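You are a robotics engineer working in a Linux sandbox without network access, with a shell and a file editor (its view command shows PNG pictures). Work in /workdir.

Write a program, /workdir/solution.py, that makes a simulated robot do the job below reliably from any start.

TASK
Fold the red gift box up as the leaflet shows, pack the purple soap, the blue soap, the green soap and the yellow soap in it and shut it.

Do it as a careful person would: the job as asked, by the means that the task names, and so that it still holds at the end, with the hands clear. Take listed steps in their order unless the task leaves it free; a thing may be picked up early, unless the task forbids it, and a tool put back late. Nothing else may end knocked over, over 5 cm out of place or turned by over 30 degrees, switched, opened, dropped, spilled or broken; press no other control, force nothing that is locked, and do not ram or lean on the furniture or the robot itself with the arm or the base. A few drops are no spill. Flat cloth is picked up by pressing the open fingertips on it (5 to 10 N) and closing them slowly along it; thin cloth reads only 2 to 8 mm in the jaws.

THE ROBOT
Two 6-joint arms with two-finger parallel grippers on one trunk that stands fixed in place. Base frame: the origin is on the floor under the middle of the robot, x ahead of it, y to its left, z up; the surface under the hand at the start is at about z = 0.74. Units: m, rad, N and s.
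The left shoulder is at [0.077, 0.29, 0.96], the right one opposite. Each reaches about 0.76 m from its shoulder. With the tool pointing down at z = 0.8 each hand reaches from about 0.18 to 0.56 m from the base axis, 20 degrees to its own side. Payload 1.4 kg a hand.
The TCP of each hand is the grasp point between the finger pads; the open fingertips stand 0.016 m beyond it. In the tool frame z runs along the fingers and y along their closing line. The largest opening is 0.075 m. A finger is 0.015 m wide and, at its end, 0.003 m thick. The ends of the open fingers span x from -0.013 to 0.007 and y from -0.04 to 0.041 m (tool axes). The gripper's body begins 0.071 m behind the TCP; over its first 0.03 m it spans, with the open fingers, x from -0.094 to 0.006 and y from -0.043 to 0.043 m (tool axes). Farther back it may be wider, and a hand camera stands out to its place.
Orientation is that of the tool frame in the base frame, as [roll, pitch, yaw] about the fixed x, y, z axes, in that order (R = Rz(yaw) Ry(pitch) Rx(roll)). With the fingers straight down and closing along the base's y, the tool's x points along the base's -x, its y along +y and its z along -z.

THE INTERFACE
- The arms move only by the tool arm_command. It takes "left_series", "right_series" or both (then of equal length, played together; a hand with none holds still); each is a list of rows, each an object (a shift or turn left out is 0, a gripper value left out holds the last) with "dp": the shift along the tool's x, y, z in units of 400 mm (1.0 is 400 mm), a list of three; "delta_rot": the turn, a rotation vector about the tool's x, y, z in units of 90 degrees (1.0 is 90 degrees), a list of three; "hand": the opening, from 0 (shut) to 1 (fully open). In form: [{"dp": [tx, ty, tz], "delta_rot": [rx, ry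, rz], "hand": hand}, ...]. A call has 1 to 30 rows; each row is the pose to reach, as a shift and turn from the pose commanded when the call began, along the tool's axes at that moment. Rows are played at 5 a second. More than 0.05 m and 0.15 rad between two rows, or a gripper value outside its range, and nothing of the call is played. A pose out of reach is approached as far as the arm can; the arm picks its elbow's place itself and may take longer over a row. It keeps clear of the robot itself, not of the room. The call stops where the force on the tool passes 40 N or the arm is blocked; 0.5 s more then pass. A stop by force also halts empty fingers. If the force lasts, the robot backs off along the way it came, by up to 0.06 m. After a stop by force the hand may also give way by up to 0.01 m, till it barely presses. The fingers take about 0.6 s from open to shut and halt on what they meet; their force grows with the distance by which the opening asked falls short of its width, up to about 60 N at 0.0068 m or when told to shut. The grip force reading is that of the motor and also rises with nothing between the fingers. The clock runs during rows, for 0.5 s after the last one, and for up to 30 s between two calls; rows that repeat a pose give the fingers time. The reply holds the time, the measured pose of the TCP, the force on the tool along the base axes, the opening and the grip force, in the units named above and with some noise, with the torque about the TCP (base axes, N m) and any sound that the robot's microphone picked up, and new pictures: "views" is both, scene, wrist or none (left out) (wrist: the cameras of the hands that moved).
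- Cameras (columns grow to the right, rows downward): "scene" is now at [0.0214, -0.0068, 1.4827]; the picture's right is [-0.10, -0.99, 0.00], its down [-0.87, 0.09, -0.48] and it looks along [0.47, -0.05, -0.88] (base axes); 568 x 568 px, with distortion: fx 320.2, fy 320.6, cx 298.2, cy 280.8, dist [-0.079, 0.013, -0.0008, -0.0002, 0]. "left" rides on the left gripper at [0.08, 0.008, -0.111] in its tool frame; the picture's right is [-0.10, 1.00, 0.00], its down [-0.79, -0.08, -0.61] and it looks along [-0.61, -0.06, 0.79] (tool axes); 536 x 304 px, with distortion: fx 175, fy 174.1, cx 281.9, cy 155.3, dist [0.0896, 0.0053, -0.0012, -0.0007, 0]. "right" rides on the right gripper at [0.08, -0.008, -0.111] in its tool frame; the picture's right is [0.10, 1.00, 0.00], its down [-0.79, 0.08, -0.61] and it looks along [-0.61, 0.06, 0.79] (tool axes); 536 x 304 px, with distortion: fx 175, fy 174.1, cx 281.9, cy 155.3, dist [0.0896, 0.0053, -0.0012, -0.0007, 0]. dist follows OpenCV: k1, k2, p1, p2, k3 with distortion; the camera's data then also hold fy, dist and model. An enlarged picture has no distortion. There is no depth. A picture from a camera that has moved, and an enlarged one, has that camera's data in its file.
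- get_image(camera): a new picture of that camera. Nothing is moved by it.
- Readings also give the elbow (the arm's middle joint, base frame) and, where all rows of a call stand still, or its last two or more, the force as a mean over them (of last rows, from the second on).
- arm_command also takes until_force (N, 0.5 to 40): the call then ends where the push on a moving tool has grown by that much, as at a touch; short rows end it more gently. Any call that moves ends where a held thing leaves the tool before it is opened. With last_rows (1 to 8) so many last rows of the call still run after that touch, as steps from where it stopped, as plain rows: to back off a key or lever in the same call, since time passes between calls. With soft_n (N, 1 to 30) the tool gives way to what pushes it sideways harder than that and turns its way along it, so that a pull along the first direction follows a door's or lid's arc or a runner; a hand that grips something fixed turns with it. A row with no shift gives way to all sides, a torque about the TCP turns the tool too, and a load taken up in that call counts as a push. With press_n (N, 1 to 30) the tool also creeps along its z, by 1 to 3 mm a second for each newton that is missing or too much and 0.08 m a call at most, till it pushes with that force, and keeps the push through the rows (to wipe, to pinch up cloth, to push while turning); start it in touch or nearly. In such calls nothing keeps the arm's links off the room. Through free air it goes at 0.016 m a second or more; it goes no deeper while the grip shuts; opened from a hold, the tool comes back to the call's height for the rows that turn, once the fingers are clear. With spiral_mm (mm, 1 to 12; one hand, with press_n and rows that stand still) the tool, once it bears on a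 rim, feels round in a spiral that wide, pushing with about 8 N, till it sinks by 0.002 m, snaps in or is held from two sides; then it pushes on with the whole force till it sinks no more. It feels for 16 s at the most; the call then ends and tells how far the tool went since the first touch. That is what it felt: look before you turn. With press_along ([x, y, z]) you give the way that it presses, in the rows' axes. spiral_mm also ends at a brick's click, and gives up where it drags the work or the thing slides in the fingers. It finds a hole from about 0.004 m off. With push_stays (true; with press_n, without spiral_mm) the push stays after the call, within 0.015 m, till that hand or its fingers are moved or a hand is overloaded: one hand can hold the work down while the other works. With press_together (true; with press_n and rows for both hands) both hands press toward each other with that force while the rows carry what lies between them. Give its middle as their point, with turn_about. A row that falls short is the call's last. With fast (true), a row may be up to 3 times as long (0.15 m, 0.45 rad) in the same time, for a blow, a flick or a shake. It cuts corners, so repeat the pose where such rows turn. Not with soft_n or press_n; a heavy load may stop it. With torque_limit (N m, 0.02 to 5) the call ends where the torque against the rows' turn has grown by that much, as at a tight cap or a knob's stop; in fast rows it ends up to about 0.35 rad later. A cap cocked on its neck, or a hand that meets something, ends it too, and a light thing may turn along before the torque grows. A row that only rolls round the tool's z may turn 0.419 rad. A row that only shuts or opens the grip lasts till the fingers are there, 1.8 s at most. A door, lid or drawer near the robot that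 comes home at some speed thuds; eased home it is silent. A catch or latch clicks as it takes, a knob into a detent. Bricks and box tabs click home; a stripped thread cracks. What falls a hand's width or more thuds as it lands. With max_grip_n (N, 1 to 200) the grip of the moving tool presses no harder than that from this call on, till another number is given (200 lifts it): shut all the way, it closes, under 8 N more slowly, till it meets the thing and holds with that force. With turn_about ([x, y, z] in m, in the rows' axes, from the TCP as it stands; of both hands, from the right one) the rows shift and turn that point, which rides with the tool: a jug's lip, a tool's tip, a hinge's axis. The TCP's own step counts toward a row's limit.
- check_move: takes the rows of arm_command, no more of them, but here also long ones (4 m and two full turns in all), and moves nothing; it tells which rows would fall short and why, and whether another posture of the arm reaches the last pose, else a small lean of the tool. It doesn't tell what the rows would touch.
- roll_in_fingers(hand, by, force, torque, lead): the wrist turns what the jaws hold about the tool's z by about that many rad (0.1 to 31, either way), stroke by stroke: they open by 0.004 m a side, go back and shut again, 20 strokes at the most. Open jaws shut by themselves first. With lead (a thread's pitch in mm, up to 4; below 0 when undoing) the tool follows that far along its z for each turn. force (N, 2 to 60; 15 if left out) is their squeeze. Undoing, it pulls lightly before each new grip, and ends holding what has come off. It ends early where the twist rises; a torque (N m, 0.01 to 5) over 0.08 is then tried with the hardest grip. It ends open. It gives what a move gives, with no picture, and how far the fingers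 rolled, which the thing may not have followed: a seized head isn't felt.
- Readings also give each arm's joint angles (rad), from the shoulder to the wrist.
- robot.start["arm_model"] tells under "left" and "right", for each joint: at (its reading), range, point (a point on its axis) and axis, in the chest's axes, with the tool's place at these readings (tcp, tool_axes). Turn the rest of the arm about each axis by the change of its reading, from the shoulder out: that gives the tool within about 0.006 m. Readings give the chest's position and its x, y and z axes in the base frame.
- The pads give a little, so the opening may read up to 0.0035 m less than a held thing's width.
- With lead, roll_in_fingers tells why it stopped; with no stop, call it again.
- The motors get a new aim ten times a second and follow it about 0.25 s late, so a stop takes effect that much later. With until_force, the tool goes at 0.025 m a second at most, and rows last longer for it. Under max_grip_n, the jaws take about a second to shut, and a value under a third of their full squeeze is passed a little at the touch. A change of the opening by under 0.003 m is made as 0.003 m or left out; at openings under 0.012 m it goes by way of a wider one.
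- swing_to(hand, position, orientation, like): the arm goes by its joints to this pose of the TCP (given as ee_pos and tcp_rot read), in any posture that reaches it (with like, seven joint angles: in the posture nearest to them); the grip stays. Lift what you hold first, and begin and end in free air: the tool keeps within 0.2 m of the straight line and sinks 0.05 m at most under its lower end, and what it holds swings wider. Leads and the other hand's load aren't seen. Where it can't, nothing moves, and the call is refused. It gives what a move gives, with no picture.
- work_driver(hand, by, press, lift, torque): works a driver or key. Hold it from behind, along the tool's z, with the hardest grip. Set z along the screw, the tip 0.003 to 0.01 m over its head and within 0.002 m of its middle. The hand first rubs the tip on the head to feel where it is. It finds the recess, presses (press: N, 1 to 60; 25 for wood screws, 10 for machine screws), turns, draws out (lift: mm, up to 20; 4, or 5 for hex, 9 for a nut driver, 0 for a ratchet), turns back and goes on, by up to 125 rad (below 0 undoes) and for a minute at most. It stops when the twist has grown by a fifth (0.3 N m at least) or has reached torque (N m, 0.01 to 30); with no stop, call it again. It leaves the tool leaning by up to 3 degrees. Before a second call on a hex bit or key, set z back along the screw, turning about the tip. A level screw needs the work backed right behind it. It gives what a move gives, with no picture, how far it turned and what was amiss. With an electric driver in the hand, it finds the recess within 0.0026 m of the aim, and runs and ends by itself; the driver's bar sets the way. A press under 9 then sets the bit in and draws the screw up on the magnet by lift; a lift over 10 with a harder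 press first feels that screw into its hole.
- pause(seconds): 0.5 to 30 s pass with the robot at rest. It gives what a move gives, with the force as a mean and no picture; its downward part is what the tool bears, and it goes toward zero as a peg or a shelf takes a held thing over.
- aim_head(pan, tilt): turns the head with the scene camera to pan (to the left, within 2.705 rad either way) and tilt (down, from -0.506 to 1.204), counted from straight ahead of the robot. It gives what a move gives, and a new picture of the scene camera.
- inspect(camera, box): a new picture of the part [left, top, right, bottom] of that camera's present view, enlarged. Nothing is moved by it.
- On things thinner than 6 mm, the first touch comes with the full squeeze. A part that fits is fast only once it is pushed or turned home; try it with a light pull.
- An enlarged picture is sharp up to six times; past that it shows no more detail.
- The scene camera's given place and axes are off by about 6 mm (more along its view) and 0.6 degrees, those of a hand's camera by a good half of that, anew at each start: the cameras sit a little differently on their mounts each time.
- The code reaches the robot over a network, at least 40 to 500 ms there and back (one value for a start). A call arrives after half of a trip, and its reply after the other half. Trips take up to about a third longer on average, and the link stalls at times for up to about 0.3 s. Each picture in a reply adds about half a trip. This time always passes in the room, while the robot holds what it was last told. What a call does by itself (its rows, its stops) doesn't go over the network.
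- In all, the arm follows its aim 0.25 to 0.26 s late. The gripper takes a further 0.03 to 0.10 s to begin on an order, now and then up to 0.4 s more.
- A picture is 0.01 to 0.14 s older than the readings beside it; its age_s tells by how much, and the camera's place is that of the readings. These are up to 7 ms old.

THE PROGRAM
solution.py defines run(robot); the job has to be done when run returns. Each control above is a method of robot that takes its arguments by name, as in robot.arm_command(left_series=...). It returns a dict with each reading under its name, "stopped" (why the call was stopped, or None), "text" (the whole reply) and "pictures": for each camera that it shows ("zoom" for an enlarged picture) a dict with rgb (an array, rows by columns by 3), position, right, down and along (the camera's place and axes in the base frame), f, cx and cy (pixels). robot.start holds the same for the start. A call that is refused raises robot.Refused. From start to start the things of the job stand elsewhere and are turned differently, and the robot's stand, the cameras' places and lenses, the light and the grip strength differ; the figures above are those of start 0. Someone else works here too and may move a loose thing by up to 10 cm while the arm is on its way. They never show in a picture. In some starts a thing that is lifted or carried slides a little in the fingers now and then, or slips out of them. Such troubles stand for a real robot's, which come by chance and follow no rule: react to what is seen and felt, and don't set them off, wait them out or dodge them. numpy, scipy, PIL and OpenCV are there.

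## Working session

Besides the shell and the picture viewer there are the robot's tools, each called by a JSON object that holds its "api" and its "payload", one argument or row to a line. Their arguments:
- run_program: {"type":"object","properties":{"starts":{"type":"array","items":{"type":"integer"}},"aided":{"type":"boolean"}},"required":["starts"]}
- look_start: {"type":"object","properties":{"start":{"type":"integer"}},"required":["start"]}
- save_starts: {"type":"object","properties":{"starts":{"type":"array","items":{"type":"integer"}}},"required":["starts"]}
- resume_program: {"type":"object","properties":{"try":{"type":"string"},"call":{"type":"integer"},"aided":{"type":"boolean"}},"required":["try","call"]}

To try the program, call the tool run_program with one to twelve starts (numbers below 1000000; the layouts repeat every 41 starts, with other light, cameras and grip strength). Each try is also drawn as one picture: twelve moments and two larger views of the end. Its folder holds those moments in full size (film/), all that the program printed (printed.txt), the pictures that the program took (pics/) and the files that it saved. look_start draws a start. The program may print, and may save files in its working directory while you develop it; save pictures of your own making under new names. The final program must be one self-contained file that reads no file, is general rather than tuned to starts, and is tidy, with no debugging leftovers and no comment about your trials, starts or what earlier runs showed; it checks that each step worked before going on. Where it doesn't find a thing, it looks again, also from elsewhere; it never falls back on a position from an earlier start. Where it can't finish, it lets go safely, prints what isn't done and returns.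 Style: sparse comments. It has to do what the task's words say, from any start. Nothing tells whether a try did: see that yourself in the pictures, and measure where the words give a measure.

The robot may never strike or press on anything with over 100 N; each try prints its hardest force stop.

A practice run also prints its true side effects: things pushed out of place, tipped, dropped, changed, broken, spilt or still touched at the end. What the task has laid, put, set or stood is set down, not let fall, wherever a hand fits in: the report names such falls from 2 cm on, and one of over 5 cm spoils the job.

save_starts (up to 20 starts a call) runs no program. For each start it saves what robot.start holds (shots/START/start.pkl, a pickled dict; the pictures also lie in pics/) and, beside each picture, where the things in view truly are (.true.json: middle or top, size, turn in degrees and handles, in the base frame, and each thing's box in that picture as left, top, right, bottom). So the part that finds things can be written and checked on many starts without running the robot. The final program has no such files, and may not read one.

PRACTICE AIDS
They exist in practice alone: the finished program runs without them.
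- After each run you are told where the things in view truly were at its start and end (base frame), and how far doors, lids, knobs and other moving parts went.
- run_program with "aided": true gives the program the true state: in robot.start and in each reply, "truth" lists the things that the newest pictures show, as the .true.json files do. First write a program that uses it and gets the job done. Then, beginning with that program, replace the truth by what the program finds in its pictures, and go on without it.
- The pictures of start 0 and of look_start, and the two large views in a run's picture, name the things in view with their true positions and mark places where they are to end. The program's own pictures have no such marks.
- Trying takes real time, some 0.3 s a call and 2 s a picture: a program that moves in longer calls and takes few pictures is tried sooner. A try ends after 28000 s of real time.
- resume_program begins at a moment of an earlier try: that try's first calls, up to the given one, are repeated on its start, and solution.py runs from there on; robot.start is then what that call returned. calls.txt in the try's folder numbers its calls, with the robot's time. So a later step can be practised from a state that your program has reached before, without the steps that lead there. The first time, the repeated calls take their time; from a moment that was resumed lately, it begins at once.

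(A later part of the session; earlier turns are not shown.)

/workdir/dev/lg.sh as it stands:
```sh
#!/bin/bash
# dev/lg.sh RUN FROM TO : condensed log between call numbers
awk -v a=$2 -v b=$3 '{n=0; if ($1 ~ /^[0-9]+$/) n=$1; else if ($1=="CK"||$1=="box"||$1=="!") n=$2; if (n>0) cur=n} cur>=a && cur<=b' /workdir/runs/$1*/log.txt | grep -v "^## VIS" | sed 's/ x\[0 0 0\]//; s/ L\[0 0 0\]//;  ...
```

```bash
cd /workdir; dev/lg.sh 083 288 370 200; cat dev/harness.py
```

```text
box 289 149,202,11 moved [ 0. -0.] 0.0 err [-1. -1.] -0.2 [0.02] front 38 rim 19 inner 3/13 side+ 82 fe+ 77/78 be+ -37/-38 side- 81 fe- 76 be- -38/-35
plan [('inner', '149,202,11'), ('be-', '149,202,11'), ('be+', '170,337,0'), ('wing+', '170,337,0'), ('wing-', '170,337,0'), ('flap', '170,337,11'), ('lid', '170,337,11'), ('back', '170,337,11'), ('shu
CK 290 before front
job front left z [-0.34 0. -0.94] x [ 0.9 0. -0.3] p [ 46. -74.] | pin [-0. 53.] [ 0.03 -0.18 -0.98] from 38,19,3
294 4 38,19,3 w60 e[-1 0 0] F[1 0 0] | e[-3 2 2] F[2 1 14] t-2
296 17 squeezed 90,90,90 true 89,60,92 w27 e[-2 3 4] F[1 0 5] | e[-1 2 2] F[-1 -1 23]
298 19 squeezed 90,90,90 true 89,59,107 w19 e[-2 2 3] F[-3 1 3] | e[-1 2 2] F[-2 -1 24]
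300 21 squeezed 90,90,90 true 90,58,117 w12 e[-3 3 0] F[3 -1 1] | e[-2 1 2] F[-2 0 23]
302 23 squeezed 90,90,90 true 90,59,120 w8 e[-3 3 0] F[2 1 0] | e[-2 0 2] F[-1 1 20]
304 25 squeezed 90,90,90 true 90,59,120 w8 e[-3 3 -1] F[0 1 -1] | e[-2 0 2] F[-1 1 20]
306 33 latch 90,90,90 true 90,60,120 w8 e[-4 3 5] L[0 0 -7] F[1 0 15] | e[-1 -1 0] F[0 0 -2]
press right [-73. -82. 51.] z [ 0.03 -0.18 -0.98] x [ 0.8 0.6 -0.08]
308 1 w0 e[1 0 3] F[-2 -4 0] t-2
309 2 w0 e[0 0 2] F[4 5 1] t-2
310 3 w0 e[-2 0 4] L[0 0 -9] F[-2 -2 19] t-4
load 90,60,119 1
312 4 press w0 e[-1 0 4] L[0 0 -9] F[-1 -2 19] t-4
load 90,60,119 1
314 5 w0 e[-1 0 4] L[0 0 -14] F[0 2 22] t-2
load 90,61,119 1
316 6 w0 e[-1 1 3] L[0 0 -18] F[-1 -2 28] t-2
load 90,61,119 1
318 7 w0 e[1 3 -2] L[0 0 -23] F[1 2 28] t-2
load 90,61,118 1
320 8 press w0 e[1 3 -2] L[0 0 -23] F[1 1 28] t-2
load 90,61,118 1
322 9 w0 e[1 3 -2] L[0 0 -23] F[0 0 29] t-2
load 90,61,118 1
324 10 w0 e[0 -1 3] F[3 6 4] t-2
325 11 w0 e[-1 0 -2] F[-3 -4 -2] t-2
326 12 w0 e[0 -1 -3] F[2 3 -1] t-2
true 90,61,118
press right [-73. -82. 51.] z [ 0.03 -0.18 -0.98] x [ 0.8 0.6 -0.08]
329 1 w0 e[0 -4 -1] F[2 5 0] t-5
330 2 w0 e[0 -3 0] F[0 -1 1] t-5
331 3 w0 e[-2 -2 6] L[0 0 -12] F[-2 -1 23] t-5
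load 90,61,118 1
333 4 press w0 e[-2 -1 5] L[0 0 -12] F[-1 -2 22] t-5
load 90,62,118 1
335 5 w0 e[-1 0 4] L[0 0 -18] F[-1 -1 27] t-4
load 90,62,118 1
337 6 w0 e[1 1 -1] L[0 0 -24] F[2 1 31] t-4
load 90,62,118 1
! 339 stopped in row 1 (right hand): the force on the tool passed its limit at 42 N 
true 90,62,117
press right [-73. -82. 51.] z [ 0.03 -0.18 -0.98] x [ 0.8 0.6 -0.08]
343 1 w0 e[-2 -1 1] F[4 4 1] t-3
344 2 w0 e[-2 0 0] F[0 -1 1] t-3
345 3 w0 e[-3 0 5] L[0 0 -14] F[-1 -2 23] t-3
load 90,62,117 0
347 4 press w0 e[-3 1 4] L[0 0 -14] F[0 -1 22] t-3
load 90,62,117 0
349 5 w0 e[-1 1 1] L[0 0 -21] F[-1 -1 28] t-3
load 90,62,117 1
351 6 w0 e[0 2 -1] L[0 0 -28] F[0 3 36] t-3
load 90,63,117 1
! 353 stopped in row 1 (right hand): the force on the tool passed its limit at 47 N 
true 90,63,117
358 39 90,90,90 true 90,61,118 d [-2. -3.] tilt 1 w9 e[-8 1 8] L[0 0 -4] F[-1 -1 -3] | e[-3 -3 3] F[1 0 13]
359 47 90,90,90 w34 e[-12 4 15] F[-2 -1 -2] | e[-1 -1 -1] F[-1 -2 -3]
box 362 151,206,11 moved [-2. -3.] 0.2 err [-0. -0.] 0.1 [0.06] be+ -37/-38 side- 85/85 fe- 90 be- -36/-35
## DONE
CK 363 end
import pickle,base64,time,traceback
np.set_printoptions(precision=3,suppress=True,linewidth=200)
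NAMES={'right side':'side+','left side':'side-','right front ear':'front ear+','left front ear':'front ear-','right back ear':'back ear+','left back ear':'back ear-','front wall':'front','wall top':'rim','inner wall':'inner','back wall':'back','lid':'lid','right lid wing':'wing+','left lid wing':'wing-','lid flap':'flap'}
short=lambda n:n.replace('front ear','fe').replace('back ear','be')
LOGF=open('log.txt','w'); OBS=[]; BRIEF=[]; T_START=time.time()
def log(*a): print(*a,file=LOGF,flush=True)
def brief(s): BRIEF.append(s); log('##',s)
G=globals()
def hook(name,owner=None):
    def deco(f):
        old=getattr(owner,name) if owner else G.get(name)
        g=lambda *a,**k:f(old,*a,**k)
        if owner: setattr(owner,name,g)
        else: G[name]=g
    return deco
Rig.n=0; Rig.watch=None; Rig.truth=None
@hook('call',Rig)
def _(old,s,name,**k):
    r=old(s,name,**k); s.n+=1
    more=[l for l in r['text'].split('\n') if not l.startswith(('left_','right_','chest','head pan','clock')) and 'joints allow' not in l and not l.startswith('stops so far')]
    if more and name=='arm_command':
        log('  !',s.n,' | '.join(more)[:260]); t=' '.join(more)
        BRIEF.append('!%d:'%s.n+('slip' if 'held thing' in t else 'reach' if 'out of reach' in t else 'stop' if r['stopped'] else t.replace('heard: ','')[:14]))
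    if 'truth' in r and r.get('pictures'): s.truth=r['truth']
    return r
def true_box(s,prior):
    T={t['name'][13:] or 'box':t for t in s.truth if t['name'].startswith('red')}; A={NAMES[k]:v['now'] for k,v in T.items() if k in NAMES}; P=prior.T
    if 'box' in T: c=T['box']['centre']; P=lying(c[0],c[1],T['box']['yaw']*DEG)
    B=prior.but(A,P)
    if 'back' not in A and 'lid' in T:
        c=T['lid']['centre']; l=B.angles['lid']*DEG; y=apply(inv(P),c)[1]-0.0865
        B=B.but({'back':(np.arctan2(c[2]-0.7415,y)-np.arctan2(0.0816*np.sin(l),0.048+0.0816*np.cos(l)))/DEG})
    return B,set(A),T.get('box',{}).get('tilt',0)
def true_soaps(s): return [pose(t['centre'],turn([0,0,t['yaw']*DEG])) for t in s.truth if t['name']=='soap']
def fmt(B,names): return ','.join('%.0f'%B.angles[n] for n in names)
def keep(s,tag,pic,**more):
    OBS.append(dict(tag=tag,n=s.n,pic={**{k:v for k,v in pic.items() if k!='rgb'},'png':cv2.imencode('.png',pic['rgb'][:,:,::-1])[1].tobytes()},truth=s.truth,balls=s.balls(),skew=s.skew,white=s.white,room=pickle.dumps(s.room.__dict__),
        prior=s.box and (s.box.T,s.box.angles),reply={k:v for k,v in s.reply.items() if k not in('pictures','truth')},arm={h:(s.arm[h].errors,s.arm[h].mount) for h in SIDE},**more))
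TAG=['survey',()]
@hook('view_of')
def _(old,s,camera,picture=None):
    if picture is not None and camera!='scene': return old(s,camera,picture)
    picture=picture or picture_of(s,camera)
    keep(s,TAG[0],picture,camera=camera,names=TAG[1]); return old(s,camera,picture)
def picture_of(s,camera): return s.call('get_image',camera=camera)['pictures'][camera]
def tagged(name,tag):
    @hook(name)
    def _(old,s,*a):
        was=TAG[:]; TAG[:]=tag,a[0] if a else ()
        try: return old(s,*a)
        finally: TAG[:]=was
for _a in(('see_box','box'),('see_soaps','soaps'),('box_still_there','still'),('soap_offset','hover'),('calibrate','cal')): tagged(*_a)
Rig.world=np.eye(4)
@hook('survey')
def _(old,s):
    old(s); r=s.room; f=inv(r.edge)@r.leaflet[0][0]
    if s.truth: s.world=s.box.T@inv(true_box(s,s.box)[0].T)
    log('survey edge %.0f %.1f deep %.0f ends %.0f %.0f leaflet %.0f %.0f'%(r.edge[:3,3]@r.edge[:3,0]*1e3,np.arctan2(r.edge[1,0],r.edge[0,0])/DEG,r.deep*1e3,r.ends[0]*1e3,r.ends[1]*1e3,f[0,3]*1e3-100,f[1,3]*1e3),'skew',(gap(np.eye(4),s.skew)*1e3).round(),'world',(gap(inv(s.world)@s.box.T,s.box.T)*1e3).round())
@hook('see_box')
def _(old,s,names=()):
    was=s.box; mf=[]; keepf=G['find_box']
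    def fb(*a): r=keepf(*a); mf.append(round(float(r[1]),2)); return r
    G['find_box']=fb
    try: old(s,names)
    finally: G['find_box']=keepf
    B=s.box; d=gap(was.T,B.T); X,seen,tilt=true_box(s,B) if s.truth else (B,set(),0); e=gap(s.world@X.T,B.T)
    log('  box',s.n,edge_xy(s,B.T),'moved',(B.T[:3,:3].T@d[:3]*1e3).round()[:2],'%.1f'%(d[5]/DEG),'err',(e[:2]*1e3).round(),'%.1f'%(e[5]/DEG),mf,'tilt %s'%tilt if tilt else '',' '.join('%s %.0f%s'%(short(n),B.angles[n],'/%.0f'%X.angles[n] if n in seen else '') for n in CREASES if max(abs(B.angles[n]),abs(X.angles[n]))>1))
    names=list(names)
    if names: BRIEF[-1]+='='+fmt(B,names[:3] if 'side' not in names[0] else names[:1])
    bad=[short(n)+'%.0f/%.0f'%(B.angles[n],X.angles[n]) for n in seen if abs(B.angles[n]-X.angles[n])>9]
    if bad: brief('VIS[%s]'%' '.join(bad))
@hook('see_soaps')
def _(old,s):
    was=dict(s.room.soaps); old(s); S=true_soaps(s) if s.truth else []
    for n,T in s.room.soaps.items():
        m=np.linalg.norm(gap(was[n],T)[:2]) if n in was else 1; U=min(S+[T@pose([1,0,0])],key=lambda U:np.linalg.norm((s.world@U)[:2,3]-T[:2,3])); e=gap(s.world@U,T)
        if m>0.006 or 0.006<np.linalg.norm(e[:3])<0.9: log('  soap',n,edge_xy(s,T),'moved %.0f'%(m*1e3),'err',(e[:3]*1e3).round(),'%.0f'%(wrap(e[5],np.pi)/DEG),[t['tilt'] for t in s.truth or [] if t['name']=='soap' and t['tilt']])
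@hook('box_still_there')
def _(old,s):
    r=old(s)
    if not r: brief('boxmoved')
    return r
@hook('soap_offset')
def _(old,s,n,h):
    r=old(s,n,h); T=s.room.soaps[n]
    if r is None: brief('soapgone')
    else: d=gap(T,r@T); log('     offset',(T[:3,:3].T@d[:3]*1e3).round()[:2],'%.0f'%(d[5]/DEG))
    return r
CALS=[]
@hook('fit_camera')
def _(old,*a): r=old(*a); CALS.append(round(r[1]*1e3,1)); return r
@hook('calibrate')
def _(old,s,h):
    CALS.clear(); old(s,h); a=s.arm[h]
    log('cal',h,len(a.views),(a.errors[:6]/DEG).round(1),(a.errors[6:9]*1e3).round(1),(a.errors[12:]*1e3).round(1),'res',*[round(1e3*np.linalg.norm((a.camera(r)@inv(a.mount)-v@inv(a.mount))[:3,3]),1) for r,v in a.views],'mf',*CALS)
    brief('cal%d'%len(a.views))
def state(s): return pickle.dumps({**{k:v for k,v in s.__dict__.items() if k not in('robot','reply','arm','room','box','truth','watch','job','plan','scene','last_look')},'scene':{k:s.scene.__dict__[k] for k in('T','f','centre','dist','size')},'arm':{h:s.arm[h].__dict__ for h in SIDE},'room':s.room.__dict__,'box':(s.box.T,s.box.angles)})
def checkpoint(s,tag):
    open(f'ck{s.n}.pkl','wb').write(state(s)); log('CK',s.n,tag,'t=%.0f clock=%.0f'%(time.time()-T_START,s.reply['clock'])); pickle.dump(OBS,open('obs.pkl','wb'))
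def restore(s):
    d=pickle.loads(base64.b64decode(STATE))
    for h in SIDE: s.arm[h].__dict__.update(d['arm'][h])
    s.room.__dict__.update(d.pop('room')); s.box=Box(*d.pop('box')); d.pop('arm'); s.scene=View.__new__(View); s.scene.__dict__.update(d.pop('scene')); s.__dict__.update(d)
def where_in(s,h):
    B=s.box.T; W=inv(B)@s.where(h); return (W[:3,3]*1000+[0,0,1.5])
RAW=[]
@hook('advance',Stroke)
def _(old,k,end):
    s=k.rig; job=s.job; W=k.work; R=s.box.T[:3,:3].T; i=lambda v:' '.join('%d'%round(x) for x in v)
    for e in [*range(k.done+CHUNK,end,CHUNK),end]:
        old(k,e); miss=k.miss(); j=e-1; mark=W.marks.get(e,''); t=''; B=None
        if k.helpers and AIDED and (WATCH==2 and mark not in('table','press') and k.loads[k.hand][j].any() or WATCH and (mark in('held','deepest','squeezed','latch','ajar') or W.grips.get(e)==200) or WATCH==3):
            s.truth=None; picture_of(s,'scene'); tr=s.truth or []; B,seen,tilt=true_box(s,s.box) if tr else (s.box,set(),0)
            if not set(job.moving)<=seen: picture_of(s,k.hand); s.truth=tr+[x for x in s.truth or [] if x['name'] not in {y['name'] for y in tr}]; B,seen,tilt=true_box(s,s.box)
            t='true %s d %s%s'%(','.join('%.0f'%B.angles[n] if n in seen else '?' for n in job.moving+[n for n in ALSO if n not in job.moving]),(R@(s.world@B.T-s.box.T)[:3,3]*1000).round()[:2],' tilt %s'%tilt if tilt else '')
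        log('    ',s.n,j,mark,fmt(W.boxes[j],job.moving) if k.helpers else '',t,'w%.0f e[%s] L[%s] x[%s] F[%s] t%.0f'%(s.width(k.hand)*1e3,i(-R@miss*1000),i(R@k.loads[k.hand][j,:3]),i(R@k.extra),i(R@s.reply[k.hand+'_force']),s.trim[k.hand][2]*1e3),
            *['| e[%s] F[%s] t%.0f'%(i(R@(s.where(o)-k.poses[o][j])[:3,3]*1000),i(R@s.reply[o+'_force']),s.trim[o][2]*1e3) for o in k.helpers])
Rig.job=None
@hook('perform')
def _(old,s,job,h,a,b):
    checkpoint(s,'before '+job.moving[0]); z=job.work.poses[a,len(job.work.boxes)//3]; p=job.helper.poses[b,9]
    log('  job',job.moving[0],h,'z',z[:3,2].round(2),'x',z[:3,0].round(1),'p',(z[:2,3]*1e3).round(),'| pin',(p[:2,3]*1e3).round(),p[:3,2].round(2),'from',fmt(s.box,job.moving))
    BRIEF.append(short('roll' if 'rim' in job.after and 'side+' in job.after else 'shut' if job.after.get('back',0)>60 else job.moving[0])+h[0].upper())
    s.job=job; old(s,job,h,a,b); s.job=None
def edge_xy(s,T): return '%.0f,%.0f,%.0f'%(*(apply(inv(s.room.edge),T[:3,3])[:2]*1e3),wrap(np.arctan2(T[1,0],T[0,0])-np.arctan2(s.room.edge[1,0],s.room.edge[0,0])-np.pi)/DEG)
for _name in('tow_box','drag_blank'):
    @hook(_name)
    def _(old,s,goal,_name=_name): checkpoint(s,_name); log('  ',_name,edge_xy(s,s.box.T),'->',edge_xy(s,goal)); BRIEF.append(_name[:3]); old(s,goal)
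@hook('carry')
def _(old,s,n,h,f,w,l,g):
    checkpoint(s,'carry'); log('  carry',n,h,edge_xy(s,s.room.soaps[n]),'->',edge_xy(s,g),'leans %.0f %.0f tip %.0f'%(lean_of(f),lean_of(l),np.arccos(min(1,g[2,2]))/DEG)); old(s,n,h,f,w,l,g)
    d=gap(g,s.room.soaps[n]); brief('%s%s(%.0f)'%('PK' if in_tray(s.box,g) else 'pk',h[0].upper(),np.linalg.norm(d[:2])*1e3)); log('     off',(g[:3,:3].T@d[:3]*1e3).round(),'%.0f'%(wrap(d[5],np.pi)/DEG))
@hook('press')
def _(old,s,h,T,f,shift=0*UP,mu=0.4):
    if shift.any(): log('  draw',h,(shift*1e3).round(),'lean %.0f'%lean_of(T)); return old(s,h,T,f,shift,mu)
    W=inv(s.box.T)@T; log('  press',h,(W[:3,3]*1e3).round(),'z',W[:3,2].round(2),'x',W[:3,0].round(2)); BRIEF.append('prs'); old(s,h,T,f)
    if AIDED: picture_of(s,'scene'); log('     true',fmt(true_box(s,s.box)[0],['front','rim','inner']))
@hook('draw_nearer')
def _(old,s,n):
    T=s.room.soaps[n]; r=old(s,n)
    if r: brief('draw(%.0f)'%(np.linalg.norm(gap(T,s.room.soaps[n])[:2])*1e3))
    return r
@hook('plan_places')
def _(old,s,jobs):
    if 1: s.plan=old(s,{n:j for n,j in jobs.items() if not folded(s.box,n)})
    log('plan',[(short(n),edge_xy(s,P.T)) for n,(P,_) in s.plan.items()]); return s.plan
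def run(robot):
    if STATE:
        for h in(*SIDE,'scene'): robot.start.setdefault('pictures',{}).setdefault(h,dict(position=[0,0,0],right=[1,0,0],down=[0,1,0],along=[0,0,1],rgb=np.uint8(np.random.rand(8,8,3)*200)))
    G['AIDED']='truth' in robot.start; s=Rig(robot)
    if STATE: restore(s); G['survey']=G['calibrate']=lambda *a:None
    try: MAIN(s); brief('DONE')
    except (Failed,robot.Refused) as e: brief('FAILED %s'%e); log(traceback.format_exc())
    except Exception: brief('ERROR '+traceback.format_exc()[-700:])
    if s.box: checkpoint(s,'end')
    if LOOK_AWAY:
        try: s.robot.aim_head(pan=2.6,tilt=-0.4)
        except Exception: pass
    print(' '.join(BRIEF),'| n=%d clock=%.0f t=%.0f'%(s.n,s.reply['clock'],time.time()-T_START))
CHUNK=99; LOOK_AWAY=False; WATCH=1; ALSO=[]; MAIN=lambda s:do_the_job(s)
```

```bash
cd /workdir; for s in 7 34; do echo == $s; grep -n -i "click" runs/082_start$s/log.txt | head -3 | cut -c1-200; done
```

```text
== 7
207:  ! 324 heard: click, click
== 34
208:  ! 331 heard: click, click
```

```bash
cd /workdir; grep -l -i "click" runs/*/log.txt runs/*/printed.txt 2>/dev/null | tr '\n' ' '; echo; cat src/g_rig.py
```

```text
runs/076_start1/log.txt runs/077_start1/log.txt runs/082_start16/log.txt runs/082_start21/log.txt runs/082_start26/log.txt runs/082_start34/log.txt runs/082_start7/log.txt runs/045_start26/printed.txt runs/076_start1/printed.txt runs/077_start1/printed.txt runs/082_start16/printed.txt runs/082_start21/printed.txt runs/082_start26/printed.txt runs/082_start34/printed.txt runs/082_start7/printed.txt 
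class Rig:
    """Moves the hands to true poses and keeps them clear of the room."""

    def __init__(self, robot):
        self.robot, self.reply = robot, robot.start
        self.arm = {hand: Arm(hand, robot.start) for hand in SIDE}
        self.asked = {hand: self.arm[hand].read(robot.start) for hand in SIDE}
        self.opening = {hand: robot.start[hand + "_opening"] for hand in SIDE}
        self.trim = {hand: np.zeros(3) for hand in SIDE}
        self.room, self.box, self.clicks, self.halted = Room(), None, 0, set()
        self.white = {camera: white_of(picture) for camera, picture in robot.start["pictures"].items()}
        self.scene, self.skew, self.last_look = None, np.eye(4), None
        self.rng = np.random.default_rng(0)

    def call(self, name, **arguments):
        reply = getattr(self.robot, name)(**arguments)
        if "left_ee_pos" in reply:
            self.reply = reply
        self.clicks += reply["text"].count("click")
        return reply

    def inside(self):
        return [name for name, T in self.room.soaps.items() if in_tray(self.box, T)]

    def note(self, box):
        """Notes how the box stands now; the soaps in it have gone along."""
        for name in self.inside():
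            self.room.soaps[name] = box.T @ inv(self.box.T) @ self.room.soaps[name]
        self.box = box

    def where(self, hand):
        """A load bends the joints further than their readings show."""
        arm = self.arm[hand]
        read = arm.read(self.reply)
        bent = joints(hand, self.asked[hand]) - joints(hand, read)
        return arm.at(arm.solve(arm.true(read)) - UNSEEN_GIVE * bent)

    def aim(self, hand):
        return shifted(self.arm[hand].true(self.asked[hand]), -self.trim[hand])

    def posture(self, hand):
        return self.arm[hand].solve(self.where(hand))

    def width(self, hand):
        return self.reply[hand + "_opening"]

    def body(self, hand):
        return spheres(hand, self.posture(hand), self.width(hand))

    def balls(self):
        return np.concatenate([np.c_[self.body(hand), RADII] for hand in SIDE])

    def loaded(self, hand, T, force, torque=(0, 0, 0)):
        """The pose to ask for so that the soft arm, standing at T, exerts this force and torque."""
        q = self.arm[hand].solve(T)
        return self.arm[hand].at(q + give(hand, q, np.concatenate(np.broadcast_arrays(force, torque), -1)))

    def force_for(self, hand, T, shift):
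        """The change of force that moves the fingertips so far."""
        return np.linalg.solve((self.loaded(hand, T, 0.1 * np.eye(3)) - self.loaded(hand, T, 0 * UP))[:, :3, 3], 0.1 * shift)

    def rows(self, hand, steps):
        start, out = self.asked[hand] @ inv(TIP), []
        for T, opening in steps:
            step = inv(start) @ T @ inv(TIP)
            out.append({"dp": (step[:3, 3] / 0.4).tolist(), "delta_rot": (rotvec(step) / (np.pi / 2)).tolist(),
                        "hand": float(np.clip(opening / JAWS, 0, 1))})
        return out

    def play(self, paths, **options):
        """Plays lists of poses, or of (pose, opening), for one hand or both. Tells whether all went through."""
        steps = {hand: [(self.asked[hand], self.opening[hand])] for hand in paths}
        for row in zip(*paths.values()):
            goals = {hand: item if isinstance(item, tuple) else (item, steps[hand][-1][1])
                     for hand, item in zip(paths, row)}
            ways = {hand: gap(steps[hand][-1][0], self.arm[hand].order(shifted(T, self.trim[hand])))
                    for hand, (T, _) in goals.items()}
            n = int(max(max(np.linalg.norm(d[:3]) / 0.046, np.linalg.norm(d[3:]) / 0.145) for d in ways.values())) + 1
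            for hand, d in ways.items():
                steps[hand] += [(nudged(steps[hand][-1][0], d * (i + 1) / n), goals[hand][1]) for i in range(n)]
        first, tries = 1, 0
        while first < max(map(len, steps.values())):
            part = {hand: steps[hand][first:first + 30] for hand in paths}
            leads = {hand: between(self.asked[hand], part[hand][0][0], 0.047, 0.147) for hand in paths}
            extra = max(map(len, leads.values())) - 1
            for hand in paths:
                lead = [leads[hand][min(i, len(leads[hand]) - 1)] for i in range(extra)]
                part[hand] = ([(T, part[hand][0][1]) for T in lead] + part[hand])[:30]
            reply = self.call("arm_command", **{h + "_series": self.rows(h, part[h]) for h in paths}, **options)
            cut = reply["stopped"] or "out of reach" in reply["text"] or "now the measured" in reply["text"]
            for hand in paths:
                self.asked[hand], self.opening[hand] = part[hand][-1]
                if cut:
                    self.asked[hand] = self.arm[hand].read(reply)
                    self.halted.add(hand)
            slip = re.search(r"row (\d+) [^\n]*held thing left", reply["text"])
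            if slip and tries < 4:
                first, tries = first + max(0, int(slip[1]) - 1 - extra), tries + 1
            elif cut:
                return False
            else:
                first += 30 - extra
        return True

    def move(self, hand, T, opening=None, step=0.04, rest=0, **options):
        opening = self.opening[hand] if opening is None else opening
        path = between(self.aim(hand), T, step, min(step * 5, 0.14)) + [T] * rest
        return self.play({hand: [(T, opening) for T in path]}, **options)

    def merit(self, hand, poses, opening, box=None, alone=False, without=(), touching=False):
        """Millimetres of room to spare for each pose."""
        q = self.arm[hand].solve(poses)
        merit = leeway(self.arm[hand].asked(q))
        able = merit > 0
        if not able.any():
            return merit
        others = [] if alone else [self.body(OTHER[hand])]
        spare = self.room.clearance(spheres(hand, q[able], opening), box or self.box, others, without, touching)
        merit[able] = np.minimum(merit[able], spare / MM)
        return merit

    def travel(self, hand, T, opening=None):
        """Goes to T by a clear way, and notes how far the arm sags there."""
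        opening = self.opening[hand] if opening is None else opening
        arm, other = self.arm[hand], self.body(OTHER[hand])
        if hand in self.halted:
            # After a stop, only a reading in free air tells what the arm is now told.
            self.asked[hand], self.trim[hand] = arm.read(self.reply), np.zeros(3)
            self.halted.remove(hand)
        widest = max(opening, self.width(hand))
        start, goal = arm.solve(self.aim(hand)), arm.solve(T)

        def spare(q):
            P = spheres(hand, q, widest)
            ahead = dot(P[:, N_HAND + 2] - P[:, -1], unit(P[:, -1] - [0.06, 0.3 * SIDE[hand], 0.96]))
            return np.minimum(self.room.clearance(P, self.box, [other]), ahead - 0.06)

        for margin in (0.02, 0.008, 0.0):
            way = find_way(start, goal, spare, margin, self.rng)
            if way:
                break
        else:
            raise Failed(f"there is no clear way for the {hand} hand")
        self.trim[hand] *= UP
        arrived = self.play({hand: [(pose, opening) for pose in poses_along(arm, way, 0.045)]})
        if arrived:
            self.trim[hand] = np.clip(self.trim[hand] + (T - self.where(hand))[:3, 3], -0.012, 0.012) * UP
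        return arrived

    def stand_aside(self, *hands):
        """Takes the hands where they hide least of the work from the head's camera."""
        sights = np.concatenate([self.box.corners()] + [np.tile(T[:3, 3], (5, 1)) for T in self.room.soaps.values()])
        for hand in hands or sorted(SIDE, key=lambda hand: -self.where(hand)[2, 3]):
            way, reach, z = every(np.arange(-10, 100, 15) * DEG, (0.16, 0.22, 0.28), (0.95, 1.02, 1.09))
            out = np.c_[np.cos(way), SIDE[hand] * np.sin(way), 0 * way]
            poses = pose([0.06, 0.3 * SIDE[hand], 0] + out * reach[:, None] + UP * z[:, None], frame(-UP, -out))
            q = self.arm[hand].solve(poses)
            hides = [hidden(self.scene.T[:3, 3], sights, np.c_[P, RADII + 0.03]).mean() for P in spheres(hand, q, JAWS)]
            merit = self.merit(hand, poses, JAWS)
            value = np.minimum(merit, 15) - 200 * (merit < 2) - 100 * np.array(hides) - 9 * (np.abs(way) < 0.3)
            best = np.argmax(value - 4 * np.abs(q - self.posture(hand)).max(1))
            if np.abs(q[best] - self.posture(hand)).max() > 0.1:
                self.travel(hand, poses[best])

    def back_off(self, *hands):
        """Lets go and lifts the hands straight up from wherever they have got to."""
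        for hand in hands:
            T = self.where(hand)
            opening = min(JAWS, self.width(hand) + 0.012) if self.width(hand) > 0.002 else 0
            self.play({hand: [(T, opening)] * 3 + [shifted(backed(T, d), 2 * d * UP) for d in (0.005, 0.012, 0.02)]},
                      max_grip_n=200)
```

```bash
cd /workdir; show(){ n=$(grep -n "click" runs/$1/log.txt | head -1 | cut -d: -f1); sed -n "$((n-$2)),$((n+$3))p" runs/$1/log.txt | sed 's/ x\[0 0 0\]//; s/ L\[0 0 0\]//; s/^ *//; s/  */ /g' | cut -c1-150; }; for r in 082_start7 082_start34 082_start26 082_start16 082_start21; do echo == $r; grep "job front" runs/$r/log.txt | tail -1 | cut -c1-140; show $r 9 2 | grep -v "^[0-9]* [123] w0"; done
```

```text
== 082_start7
  job front left z [-0.64  0.   -0.77] x [ 0.8  0.  -0.6] p [ 46. -74.] | pin [28. 37.] [ 0.25 -0.4  -0.88] from 39,13,2
309 16 90,90,90 w25 e[-2 3 1] F[2 2 5] t-4 | e[-3 4 -2] F[-2 0 22] t-0
311 17 squeezed 90,90,90 true 89,96,55,90,90 d [-1. -1.] w28 e[-2 4 0] F[0 0 4] t-4 | e[-3 4 -2] F[-3 -1 19] t-0
! 312 stopped in row 2 (left hand): the held thing left the tool; the commanded pose is now the measured one
314 19 squeezed 90,90,90 true 89,87,77,90,90 d [-1. -1.] w20 e[-4 4 1] F[2 2 5] t-4 | e[-1 6 -4] F[-2 2 26] t1
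316 21 squeezed 90,90,90 true 90,73,98,90,90 d [-1. -1.] w14 e[-3 6 0] F[6 3 8] t-4 | e[-1 6 -4] F[-2 1 24] t1
318 23 squeezed 90,90,90 true 90,70,110,90,90 d [-1. -1.] w8 e[-3 4 -1] F[5 4 6] t-4 | e[-1 6 -4] F[-1 -2 21] t1
320 25 squeezed 90,90,90 true 90,70,110,90,90 d [-1. -1.] w8 e[-3 4 -2] F[3 1 4] t-4 | e[-1 6 -4] F[-1 -2 21] t1
321 27 90,90,90 w9 e[-3 3 -1] F[3 2 3] t-4 | e[-1 6 -4] F[-2 -1 21] t1
323 29 90,90,90 true 90,79,102,90,90 d [-1. -1.] w9 e[-4 1 1] L[0 0 -7] F[-1 0 12] t-4 | e[-1 6 -4] F[0 -1 22] t2
! 324 heard: click, click
325 31 90,90,90 true 90,80,100,90,90 d [-1. -1.] w9 e[-5 2 0] L[0 0 -7] F[2 2 12] t-4 | e[-2 4 -2] F[0 1 9] t2
327 33 latch 90,90,90 true 90,80,100,90,90 d [-1. -1.] w9 e[-5 2 0] L[0 0 -7] F[2 2 12] t-4 | e[-2 8 -6] F[0 0 -1] t2
== 082_start34
  job front left z [-0.17  0.   -0.98] x [ 1.   0.  -0.2] p [ 23. -74.] | pin [-37.  65.] [ 0.4  -0.34 -0.85] from 41,20,3
319 25 squeezed 90,90,90 true 91,57,122,90,90 d [ 0. -0.] w8 e[-3 2 -2] F[-4 4 0] t-2 | e[0 0 -1] F[-1 0 20] t0
320 27 90,90,90 w9 e[-3 2 -2] F[2 -1 -2] t-2 | e[0 0 -1] F[0 -2 19] t0
322 29 90,90,90 true 90,60,120,90,90 d [ 0. -0.] w9 e[-3 1 0] L[0 0 -7] F[3 -1 8] t-2 | e[0 0 -1] F[-1 -1 19] t0
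324 31 90,90,90 true 90,60,119,90,90 d [ 0. -0.] w9 e[-3 3 2] L[0 0 -7] F[0 -1 12] t-2 | e[-2 0 -1] F[-2 -3 8] t0
326 33 latch 90,90,90 true 90,60,119,90,90 d [ 0. -0.] w9 e[-3 2 2] L[0 0 -7] F[0 -1 13] t-2 | e[-2 1 -4] F[-1 -1 -2] t0
press right [-80. -82. 53.] z [ 0.4 -0.34 -0.85] x [ 0.31 0.92 -0.22]
329 4 press w0 e[-4 0 0] L[0 0 -9] F[1 1 13] t1
330 6 w0 e[-3 1 -1] L[0 0 -18] F[-3 -2 22] t1
! 331 heard: click, click
331 8 press w0 e[-1 2 -2] L[0 0 -23] F[-1 -1 26] t1
332 10 w0 e[1 -1 0] F[-5 -3 0] t1
== 082_start26
  job front left z [-0.17  0.   -0.98] x [ 1.   0.  -0.2] p [ 46. -74.] | pin [64. 62.] [ 0.06 -0.17 -0.98] from 53,53,67
press right [-64. -82. 51.] z [ 0.06 -0.17 -0.98] x [ 0.35 -0.92 0.18]
! 342 right hand out of reach, approached as far as the arm can: row 21 (row 21: the arm would meet the other arm; short by 0.028 m and 0.07 rad)
! 343 the left forearm leant on something, up to 7 N
true 90,60,119
press right [-64. -86. 51.] z [ 0.06 -0.17 -0.98] x [ 0.35 -0.92 0.18]
348 4 press w0 e[1 5 -1] L[0 0 -9] F[-2 -1 11] t-3
349 6 w0 e[0 4 -2] L[0 0 -18] F[0 0 22] t-3
! 350 heard: click, click
350 8 press w0 e[3 3 -4] L[0 0 -23] F[-1 1 27] t-3
351 10 w0 e[-1 -2 2] F[5 2 0] t-3
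== 082_start16
  job front left z [-0.5   0.   -0.87] x [ 0.9  0.  -0.5] p [ 23. -74.] | pin [ 4. 36.] [ 0.16 -0.22 -0.96] from 45,48,62
710 25 squeezed 90,90,90 true 91,58,122,90,90 d [ 0. -2.] w8 e[-1 2 -5] F[-4 1 -2] t-1 | e[-2 -3 2] F[-2 -1 21] t-0
711 27 90,90,90 w9 e[0 2 -5] F[-5 1 -2] t-1 | e[-2 -3 2] F[-2 -2 20] t-0
713 29 90,90,90 true 90,60,120,90,90 d [ 0. -2.] w9 e[-2 3 -2] L[0 0 -7] F[-4 1 8] t-1 | e[-2 -4 2] F[-1 -1 20] t-0
715 31 90,90,90 true 90,60,119,90,90 d [ 0. -2.] w9 e[-2 3 1] L[0 0 -7] F[4 1 11] t-1 | e[-2 -3 2] F[-2 -4 7] t-0
717 33 latch 90,90,90 true 90,60,119,90,90 d [ 0. -2.] w9 e[-2 3 1] L[0 0 -7] F[3 1 11] t-1 | e[-2 -2 1] F[0 -1 -2] t-0
press right [-52. -82. 51.] z [ 0.16 -0.22 -0.96] x [ 0.68 0.73 -0.06]
721 4 press w0 e[-1 -2 5] L[0 0 -9] F[0 3 17] t-4
! 722 heard: click, click
722 6 w0 e[1 0 2] L[0 0 -18] F[-1 -1 24] t-3
723 8 press w0 e[2 -1 0] L[0 0 -23] F[-1 0 27] t-3
== 082_start21
  job front left z [-0.17  0.   -0.98] x [ 1.   0.  -0.2] p [-46. -74.] | pin [19. 66.] [-0.36 -0.25 -0.9 ] from 50,48,62
826 27 90,90,90 w9 e[4 -3 -4] F[-3 0 0] t-12 | e[-1 -2 3] F[2 -2 19] t2
828 29 90,90,90 true 90,60,120,90,90 d [-3. -2.] w9 e[3 -4 -2] L[0 0 -7] F[-1 1 10] t-12 | e[-2 -2 3] F[0 -2 19] t2
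830 31 90,90,90 true 90,60,119,90,90 d [-3. -2.] w9 e[4 -3 2] L[0 0 -7] F[0 0 12] t-12 | e[-3 -4 4] F[2 -2 10] t2
832 33 latch 90,90,90 true 90,60,119,90,90 d [-3. -2.] w9 e[4 -3 2] L[0 0 -7] F[0 0 13] t-12 | e[-1 -2 2] F[0 0 -2] t2
press right [ 79. -82. 52.] z [-0.36 -0.25 -0.9 ] x [-0.41 0.91 -0.09]
! 838 heard: click, click
838 4 press w0 e[-3 1 4] L[0 0 -9] F[5 3 27] t-13
839 6 w0 e[-3 3 2] L[0 0 -18] F[4 -1 33] t-10
```

```bash
cd /workdir; cat src/c_box.py | head -60; for s in 7 34 26 16 21; do n=$(grep -n "squeezed" runs/082_start$s/log.txt | head -1 | cut -d: -f1); head -$n runs/082_start$s/log.txt | grep "^  box" | tail -1 | sed 's/.*\] *front/front/' | cut -c1-150;  head -$n runs/082_start$s/log.txt | tail -8 | grep true | sed 's/ x\[0 0 0\]//; s/^ *//; s/  */ /g; s/| e.*//; s/d \[[^]]*\]//' | cut -c1-120; done
```

```text
# The blank in mm: x to its right side, y to the lid. Each panel has a parent, the middle of its crease,
# the way from there to its free edge, and an outline.
def mirrored(half):
    return half + [(-x, y) for x, y in half[::-1]]


PANELS = {
    "base": (None, (0, 0), (1, 0), mirrored([(91.5, -86.5), (91.5, 86.5)])),
    "front": ("base", (0, -86.5), (0, -1), mirrored([(91.5, -86.5), (91.5, -134.6)])),
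    "rim": ("front", (0, -134.6), (0, -1), mirrored([(88.5, -134.6), (88.5, -141.4)])),
    "inner": ("rim", (0, -141.4), (0, -1),
              mirrored([(88.5, -141.4), (85.5, -186), (68, -186), (66, -189), (34, -189), (32, -186)])),
    "back": ("base", (0, 86.5), (0, 1), mirrored([(91.5, 86.5), (91.5, 134.5)])),
    "lid": ("back", (0, 134.5), (0, 1), mirrored([(87, 134.5), (87, 297.7)])),
    "flap": ("lid", (0, 297.7), (0, 1), mirrored([(82, 297.7), (71, 336.5)]))}
for _mark, _s in (("+", 1), ("-", -1)):
    for _name, _parent, _crease, _way, _outline in (
            ("side", "base", (91.5, 0), (1, 0), [(91.5, -83.2), (139.7, -83.2), (139.7, 83.2), (91.5, 83.2)]),
            ("front ear", "side" + _mark, (116, -83.2), (0, -1),
             [(94.5, -83.2), (94.5, -141.7), (128, -141.7), (138, -121.5), (138, -83.2)]),
            ("back ear", "side" + _mark, (116, 83.2), (0, 1),
             [(94.5, 83.2), (94.5, 139.7), (128, 139.7), (138, 119.5), (138, 83.2)]),
            ("wing", "lid", (87, 216), (1, 0),
             [(87, 143), (96, 145.5), (106, 152), (116, 165), (127, 184), (127, 276), (87, 290)])):
        PANELS[_name + _mark] = (_parent, (_s * _crease[0], _crease[1]), (_s * _way[0], _way[1]),
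                                 [(_s * x, y) for x, y in _outline])
HALF_CARD = 1.5 * MM
FLAT, OUTLINE, EXTENT = {}, {}, {}
for _name, (_parent, _crease, _way, _outline) in PANELS.items():
    FLAT[_name] = pose(MM * np.r_[_crease, 0], frame(UP, np.r_[_way, 0.0]))
    _P = apply(inv(FLAT[_name]), MM * np.c_[_outline, np.zeros(len(_outline))])
    OUTLINE[_name] = _P if np.cross(_P, np.roll(_P, -1, 0))[:, 2].sum() > 0 else _P[::-1]
    EXTENT[_name] = pose((_P.max(0) + _P.min(0)) / 2), (_P.max(0) - _P.min(0)) / 2 + HALF_CARD * UP
CREASES = [name for name in PANELS if name != "base"]
JOINT = {name: inv(FLAT[PANELS[name][0]]) @ FLAT[name] for name in CREASES}


def hinge(degrees):
    c, s = np.cos(degrees * DEG), np.sin(degrees * DEG)
    return np.array([[c, 0, -s, 0], [0, 1, 0, 0], [s, 0, c, 0], [0, 0, 0, 1]])


def lying(x, y, yaw):
    return pose([x, y, TABLE + HALF_CARD], turn([0, 0, yaw]))


HOME = lying(0, 0, 0)


class Box:
    """The base's pose and each crease's angle in degrees."""

    def __init__(self, T, angles=None):
        self.T = T
        self.angles = dict(angles or dict.fromkeys(CREASES, 0.0))

    def but(self, angles=(), T=None):
        return Box(self.T if T is None else T, {**self.angles, **dict(angles)})

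    @cached_property
front 39 rim 13 inner 2 side+ 81/80 fe+ 75/75 be+ -27/-28 side- 81 fe- 76 be- -34/-33
300 6 63,13,2 true 42,6,11,76,77  w60 e[0 5 -4] L[0 1 0] F[-2 -3 0] t-4 
302 8 90,48,12 true 91,30,28,95,96  w60 e[-3 1 2] L[0 2 -3] F[-3 -4 4] t-4 
304 10 90,72,20 true 90,76,33,94,94  w54 e[0 6 -5] L[0 0 -11] F[-3 2 7] t-4 
306 12 90,88,16 true 87,89,43,89,89  w46 e[9 6 -12] L[0 -3 -14] F[-2 4 6] t-4 
308 14 90,84,40 true 88,95,38,90,90  w43 e[6 -1 -4] L[0 -3 -4] F[1 2 4] t-4 
311 17 squeezed 90,90,90 true 89,96,55,90,90  w28 e[-2 4 0] L[0 0 0] F[0 0 4] t-4 
front 41 rim 20 inner 3 side+ 79 fe+ 76 be+ -23/-24 side- 77 fe- 75 be- -24/-23
297 6 64,20,3 true 64,9,17,83,82  w59 e[-5 3 -2] L[0 1 0] F[4 -3 1] t-2 
299 8 90,48,12 true 92,27,34,100,100  w59 e[-4 4 0] L[0 2 -3] F[3 -5 4] t-2 
301 10 90,72,20 true 91,24,77,93,95  w54 e[-4 10 -1] L[0 0 -11] F[-1 2 12] t-2 
303 12 90,88,16 true 88,23,94,89,89  w46 e[-4 6 -1] L[0 -3 -14] F[0 4 16] t-2 
305 14 90,84,40 true 89,25,100,90,90  w43 e[-3 0 6] L[0 -3 -4] F[1 0 13] t-2 
309 17 squeezed 90,90,90 true 90,34,117,90,90  w26 e[-2 3 5] L[0 0 0] F[0 -1 7] t-2 
front 38 rim 23 inner 4 side+ 82/82 fe+ 77 be+ -38/-39 side- 83 fe- 78 be- -39
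236 6 63,23,4 true 64,11,16,84,84  w60 e[-2 3 -1] L[0 1 0] F[1 -4 0] t-1 
238 8 90,48,12 true 91,31,31,94,94  w60 e[-1 5 0] L[0 2 -3] F[1 -4 5] t-1 
240 10 90,72,20 true 85,56,54,89,89  w54 e[-3 12 -5] L[0 0 -11] F[1 2 6] t-1 
242 12 90,88,16 true 87,47,81,89,89  w47 e[-4 10 -8] L[0 -3 -14] F[-1 5 7] t-1 
244 14 90,84,40 true 88,58,83,89,89  w44 e[-1 -6 -1] L[0 -3 -4] F[1 -1 5] t-1 
247 17 squeezed 90,90,90 true 88,58,96,89,89  w27 e[-1 0 2] L[0 0 0] F[0 -1 4] t-1 
front 37 rim 20 inner 3/13 side+ 82 fe+ 75/78 be+ -38/-38 side- 82 fe- 75 be- -38/-35
295 6 62,20,3 true 63,7,14,84,84  w60 e[2 0 -4] L[0 1 0] F[1 0 -1] t-1 
297 8 90,48,12 true 91,29,32,93,94  w60 e[1 1 -1] L[0 2 -3] F[5 -2 6] t-1 
299 10 90,72,20 true 85,59,48,89,89  w54 e[0 4 -2] L[0 0 -11] F[0 4 9] t-1 
301 12 90,88,16 true 87,54,76,89,89  w47 e[0 4 -5] L[0 -3 -14] F[-2 5 7] t-1 
303 14 90,84,40 true 87,59,79,89,89  w44 e[0 -5 0] L[0 -3 -4] F[2 2 5] t-1 
306 17 squeezed 90,90,90 true 89,60,91,90,90  w27 e[0 2 5] L[0 0 0] F[2 0 5] t-1 
front 38/42 rim 21/6 inner 3/15 side+ 76/76 fe+ 75/75 be+ -13/-13 side- 81/82 fe- 76/77 be- -37
265 6 63,21,3 true 68,8,17,83,85  w60 e[-2 3 0] L[0 1 0] F[-6 0 0] t1 
267 8 90,48,12 true 92,17,42,95,98  w60 e[-2 -2 3] L[0 2 -3] F[1 -3 7] t1 
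269 10 90,72,20 true 89,12,84,89,89  w54 e[-3 5 2] L[0 0 -11] F[0 2 16] t1 
271 12 90,88,16 true 89,12,94,89,90  w47 e[-3 6 1] L[0 -3 -14] F[-3 5 16] t1 
273 14 90,84,40 true 91,16,100,92,92  w43 e[-2 -7 11] L[0 -3 -4] F[-2 -1 16] t1 
276 17 squeezed 90,90,90 true 91,21,108,91,91  w28 e[1 -2 21] L[0 0 0] F[-2 -4 24] t1 
```

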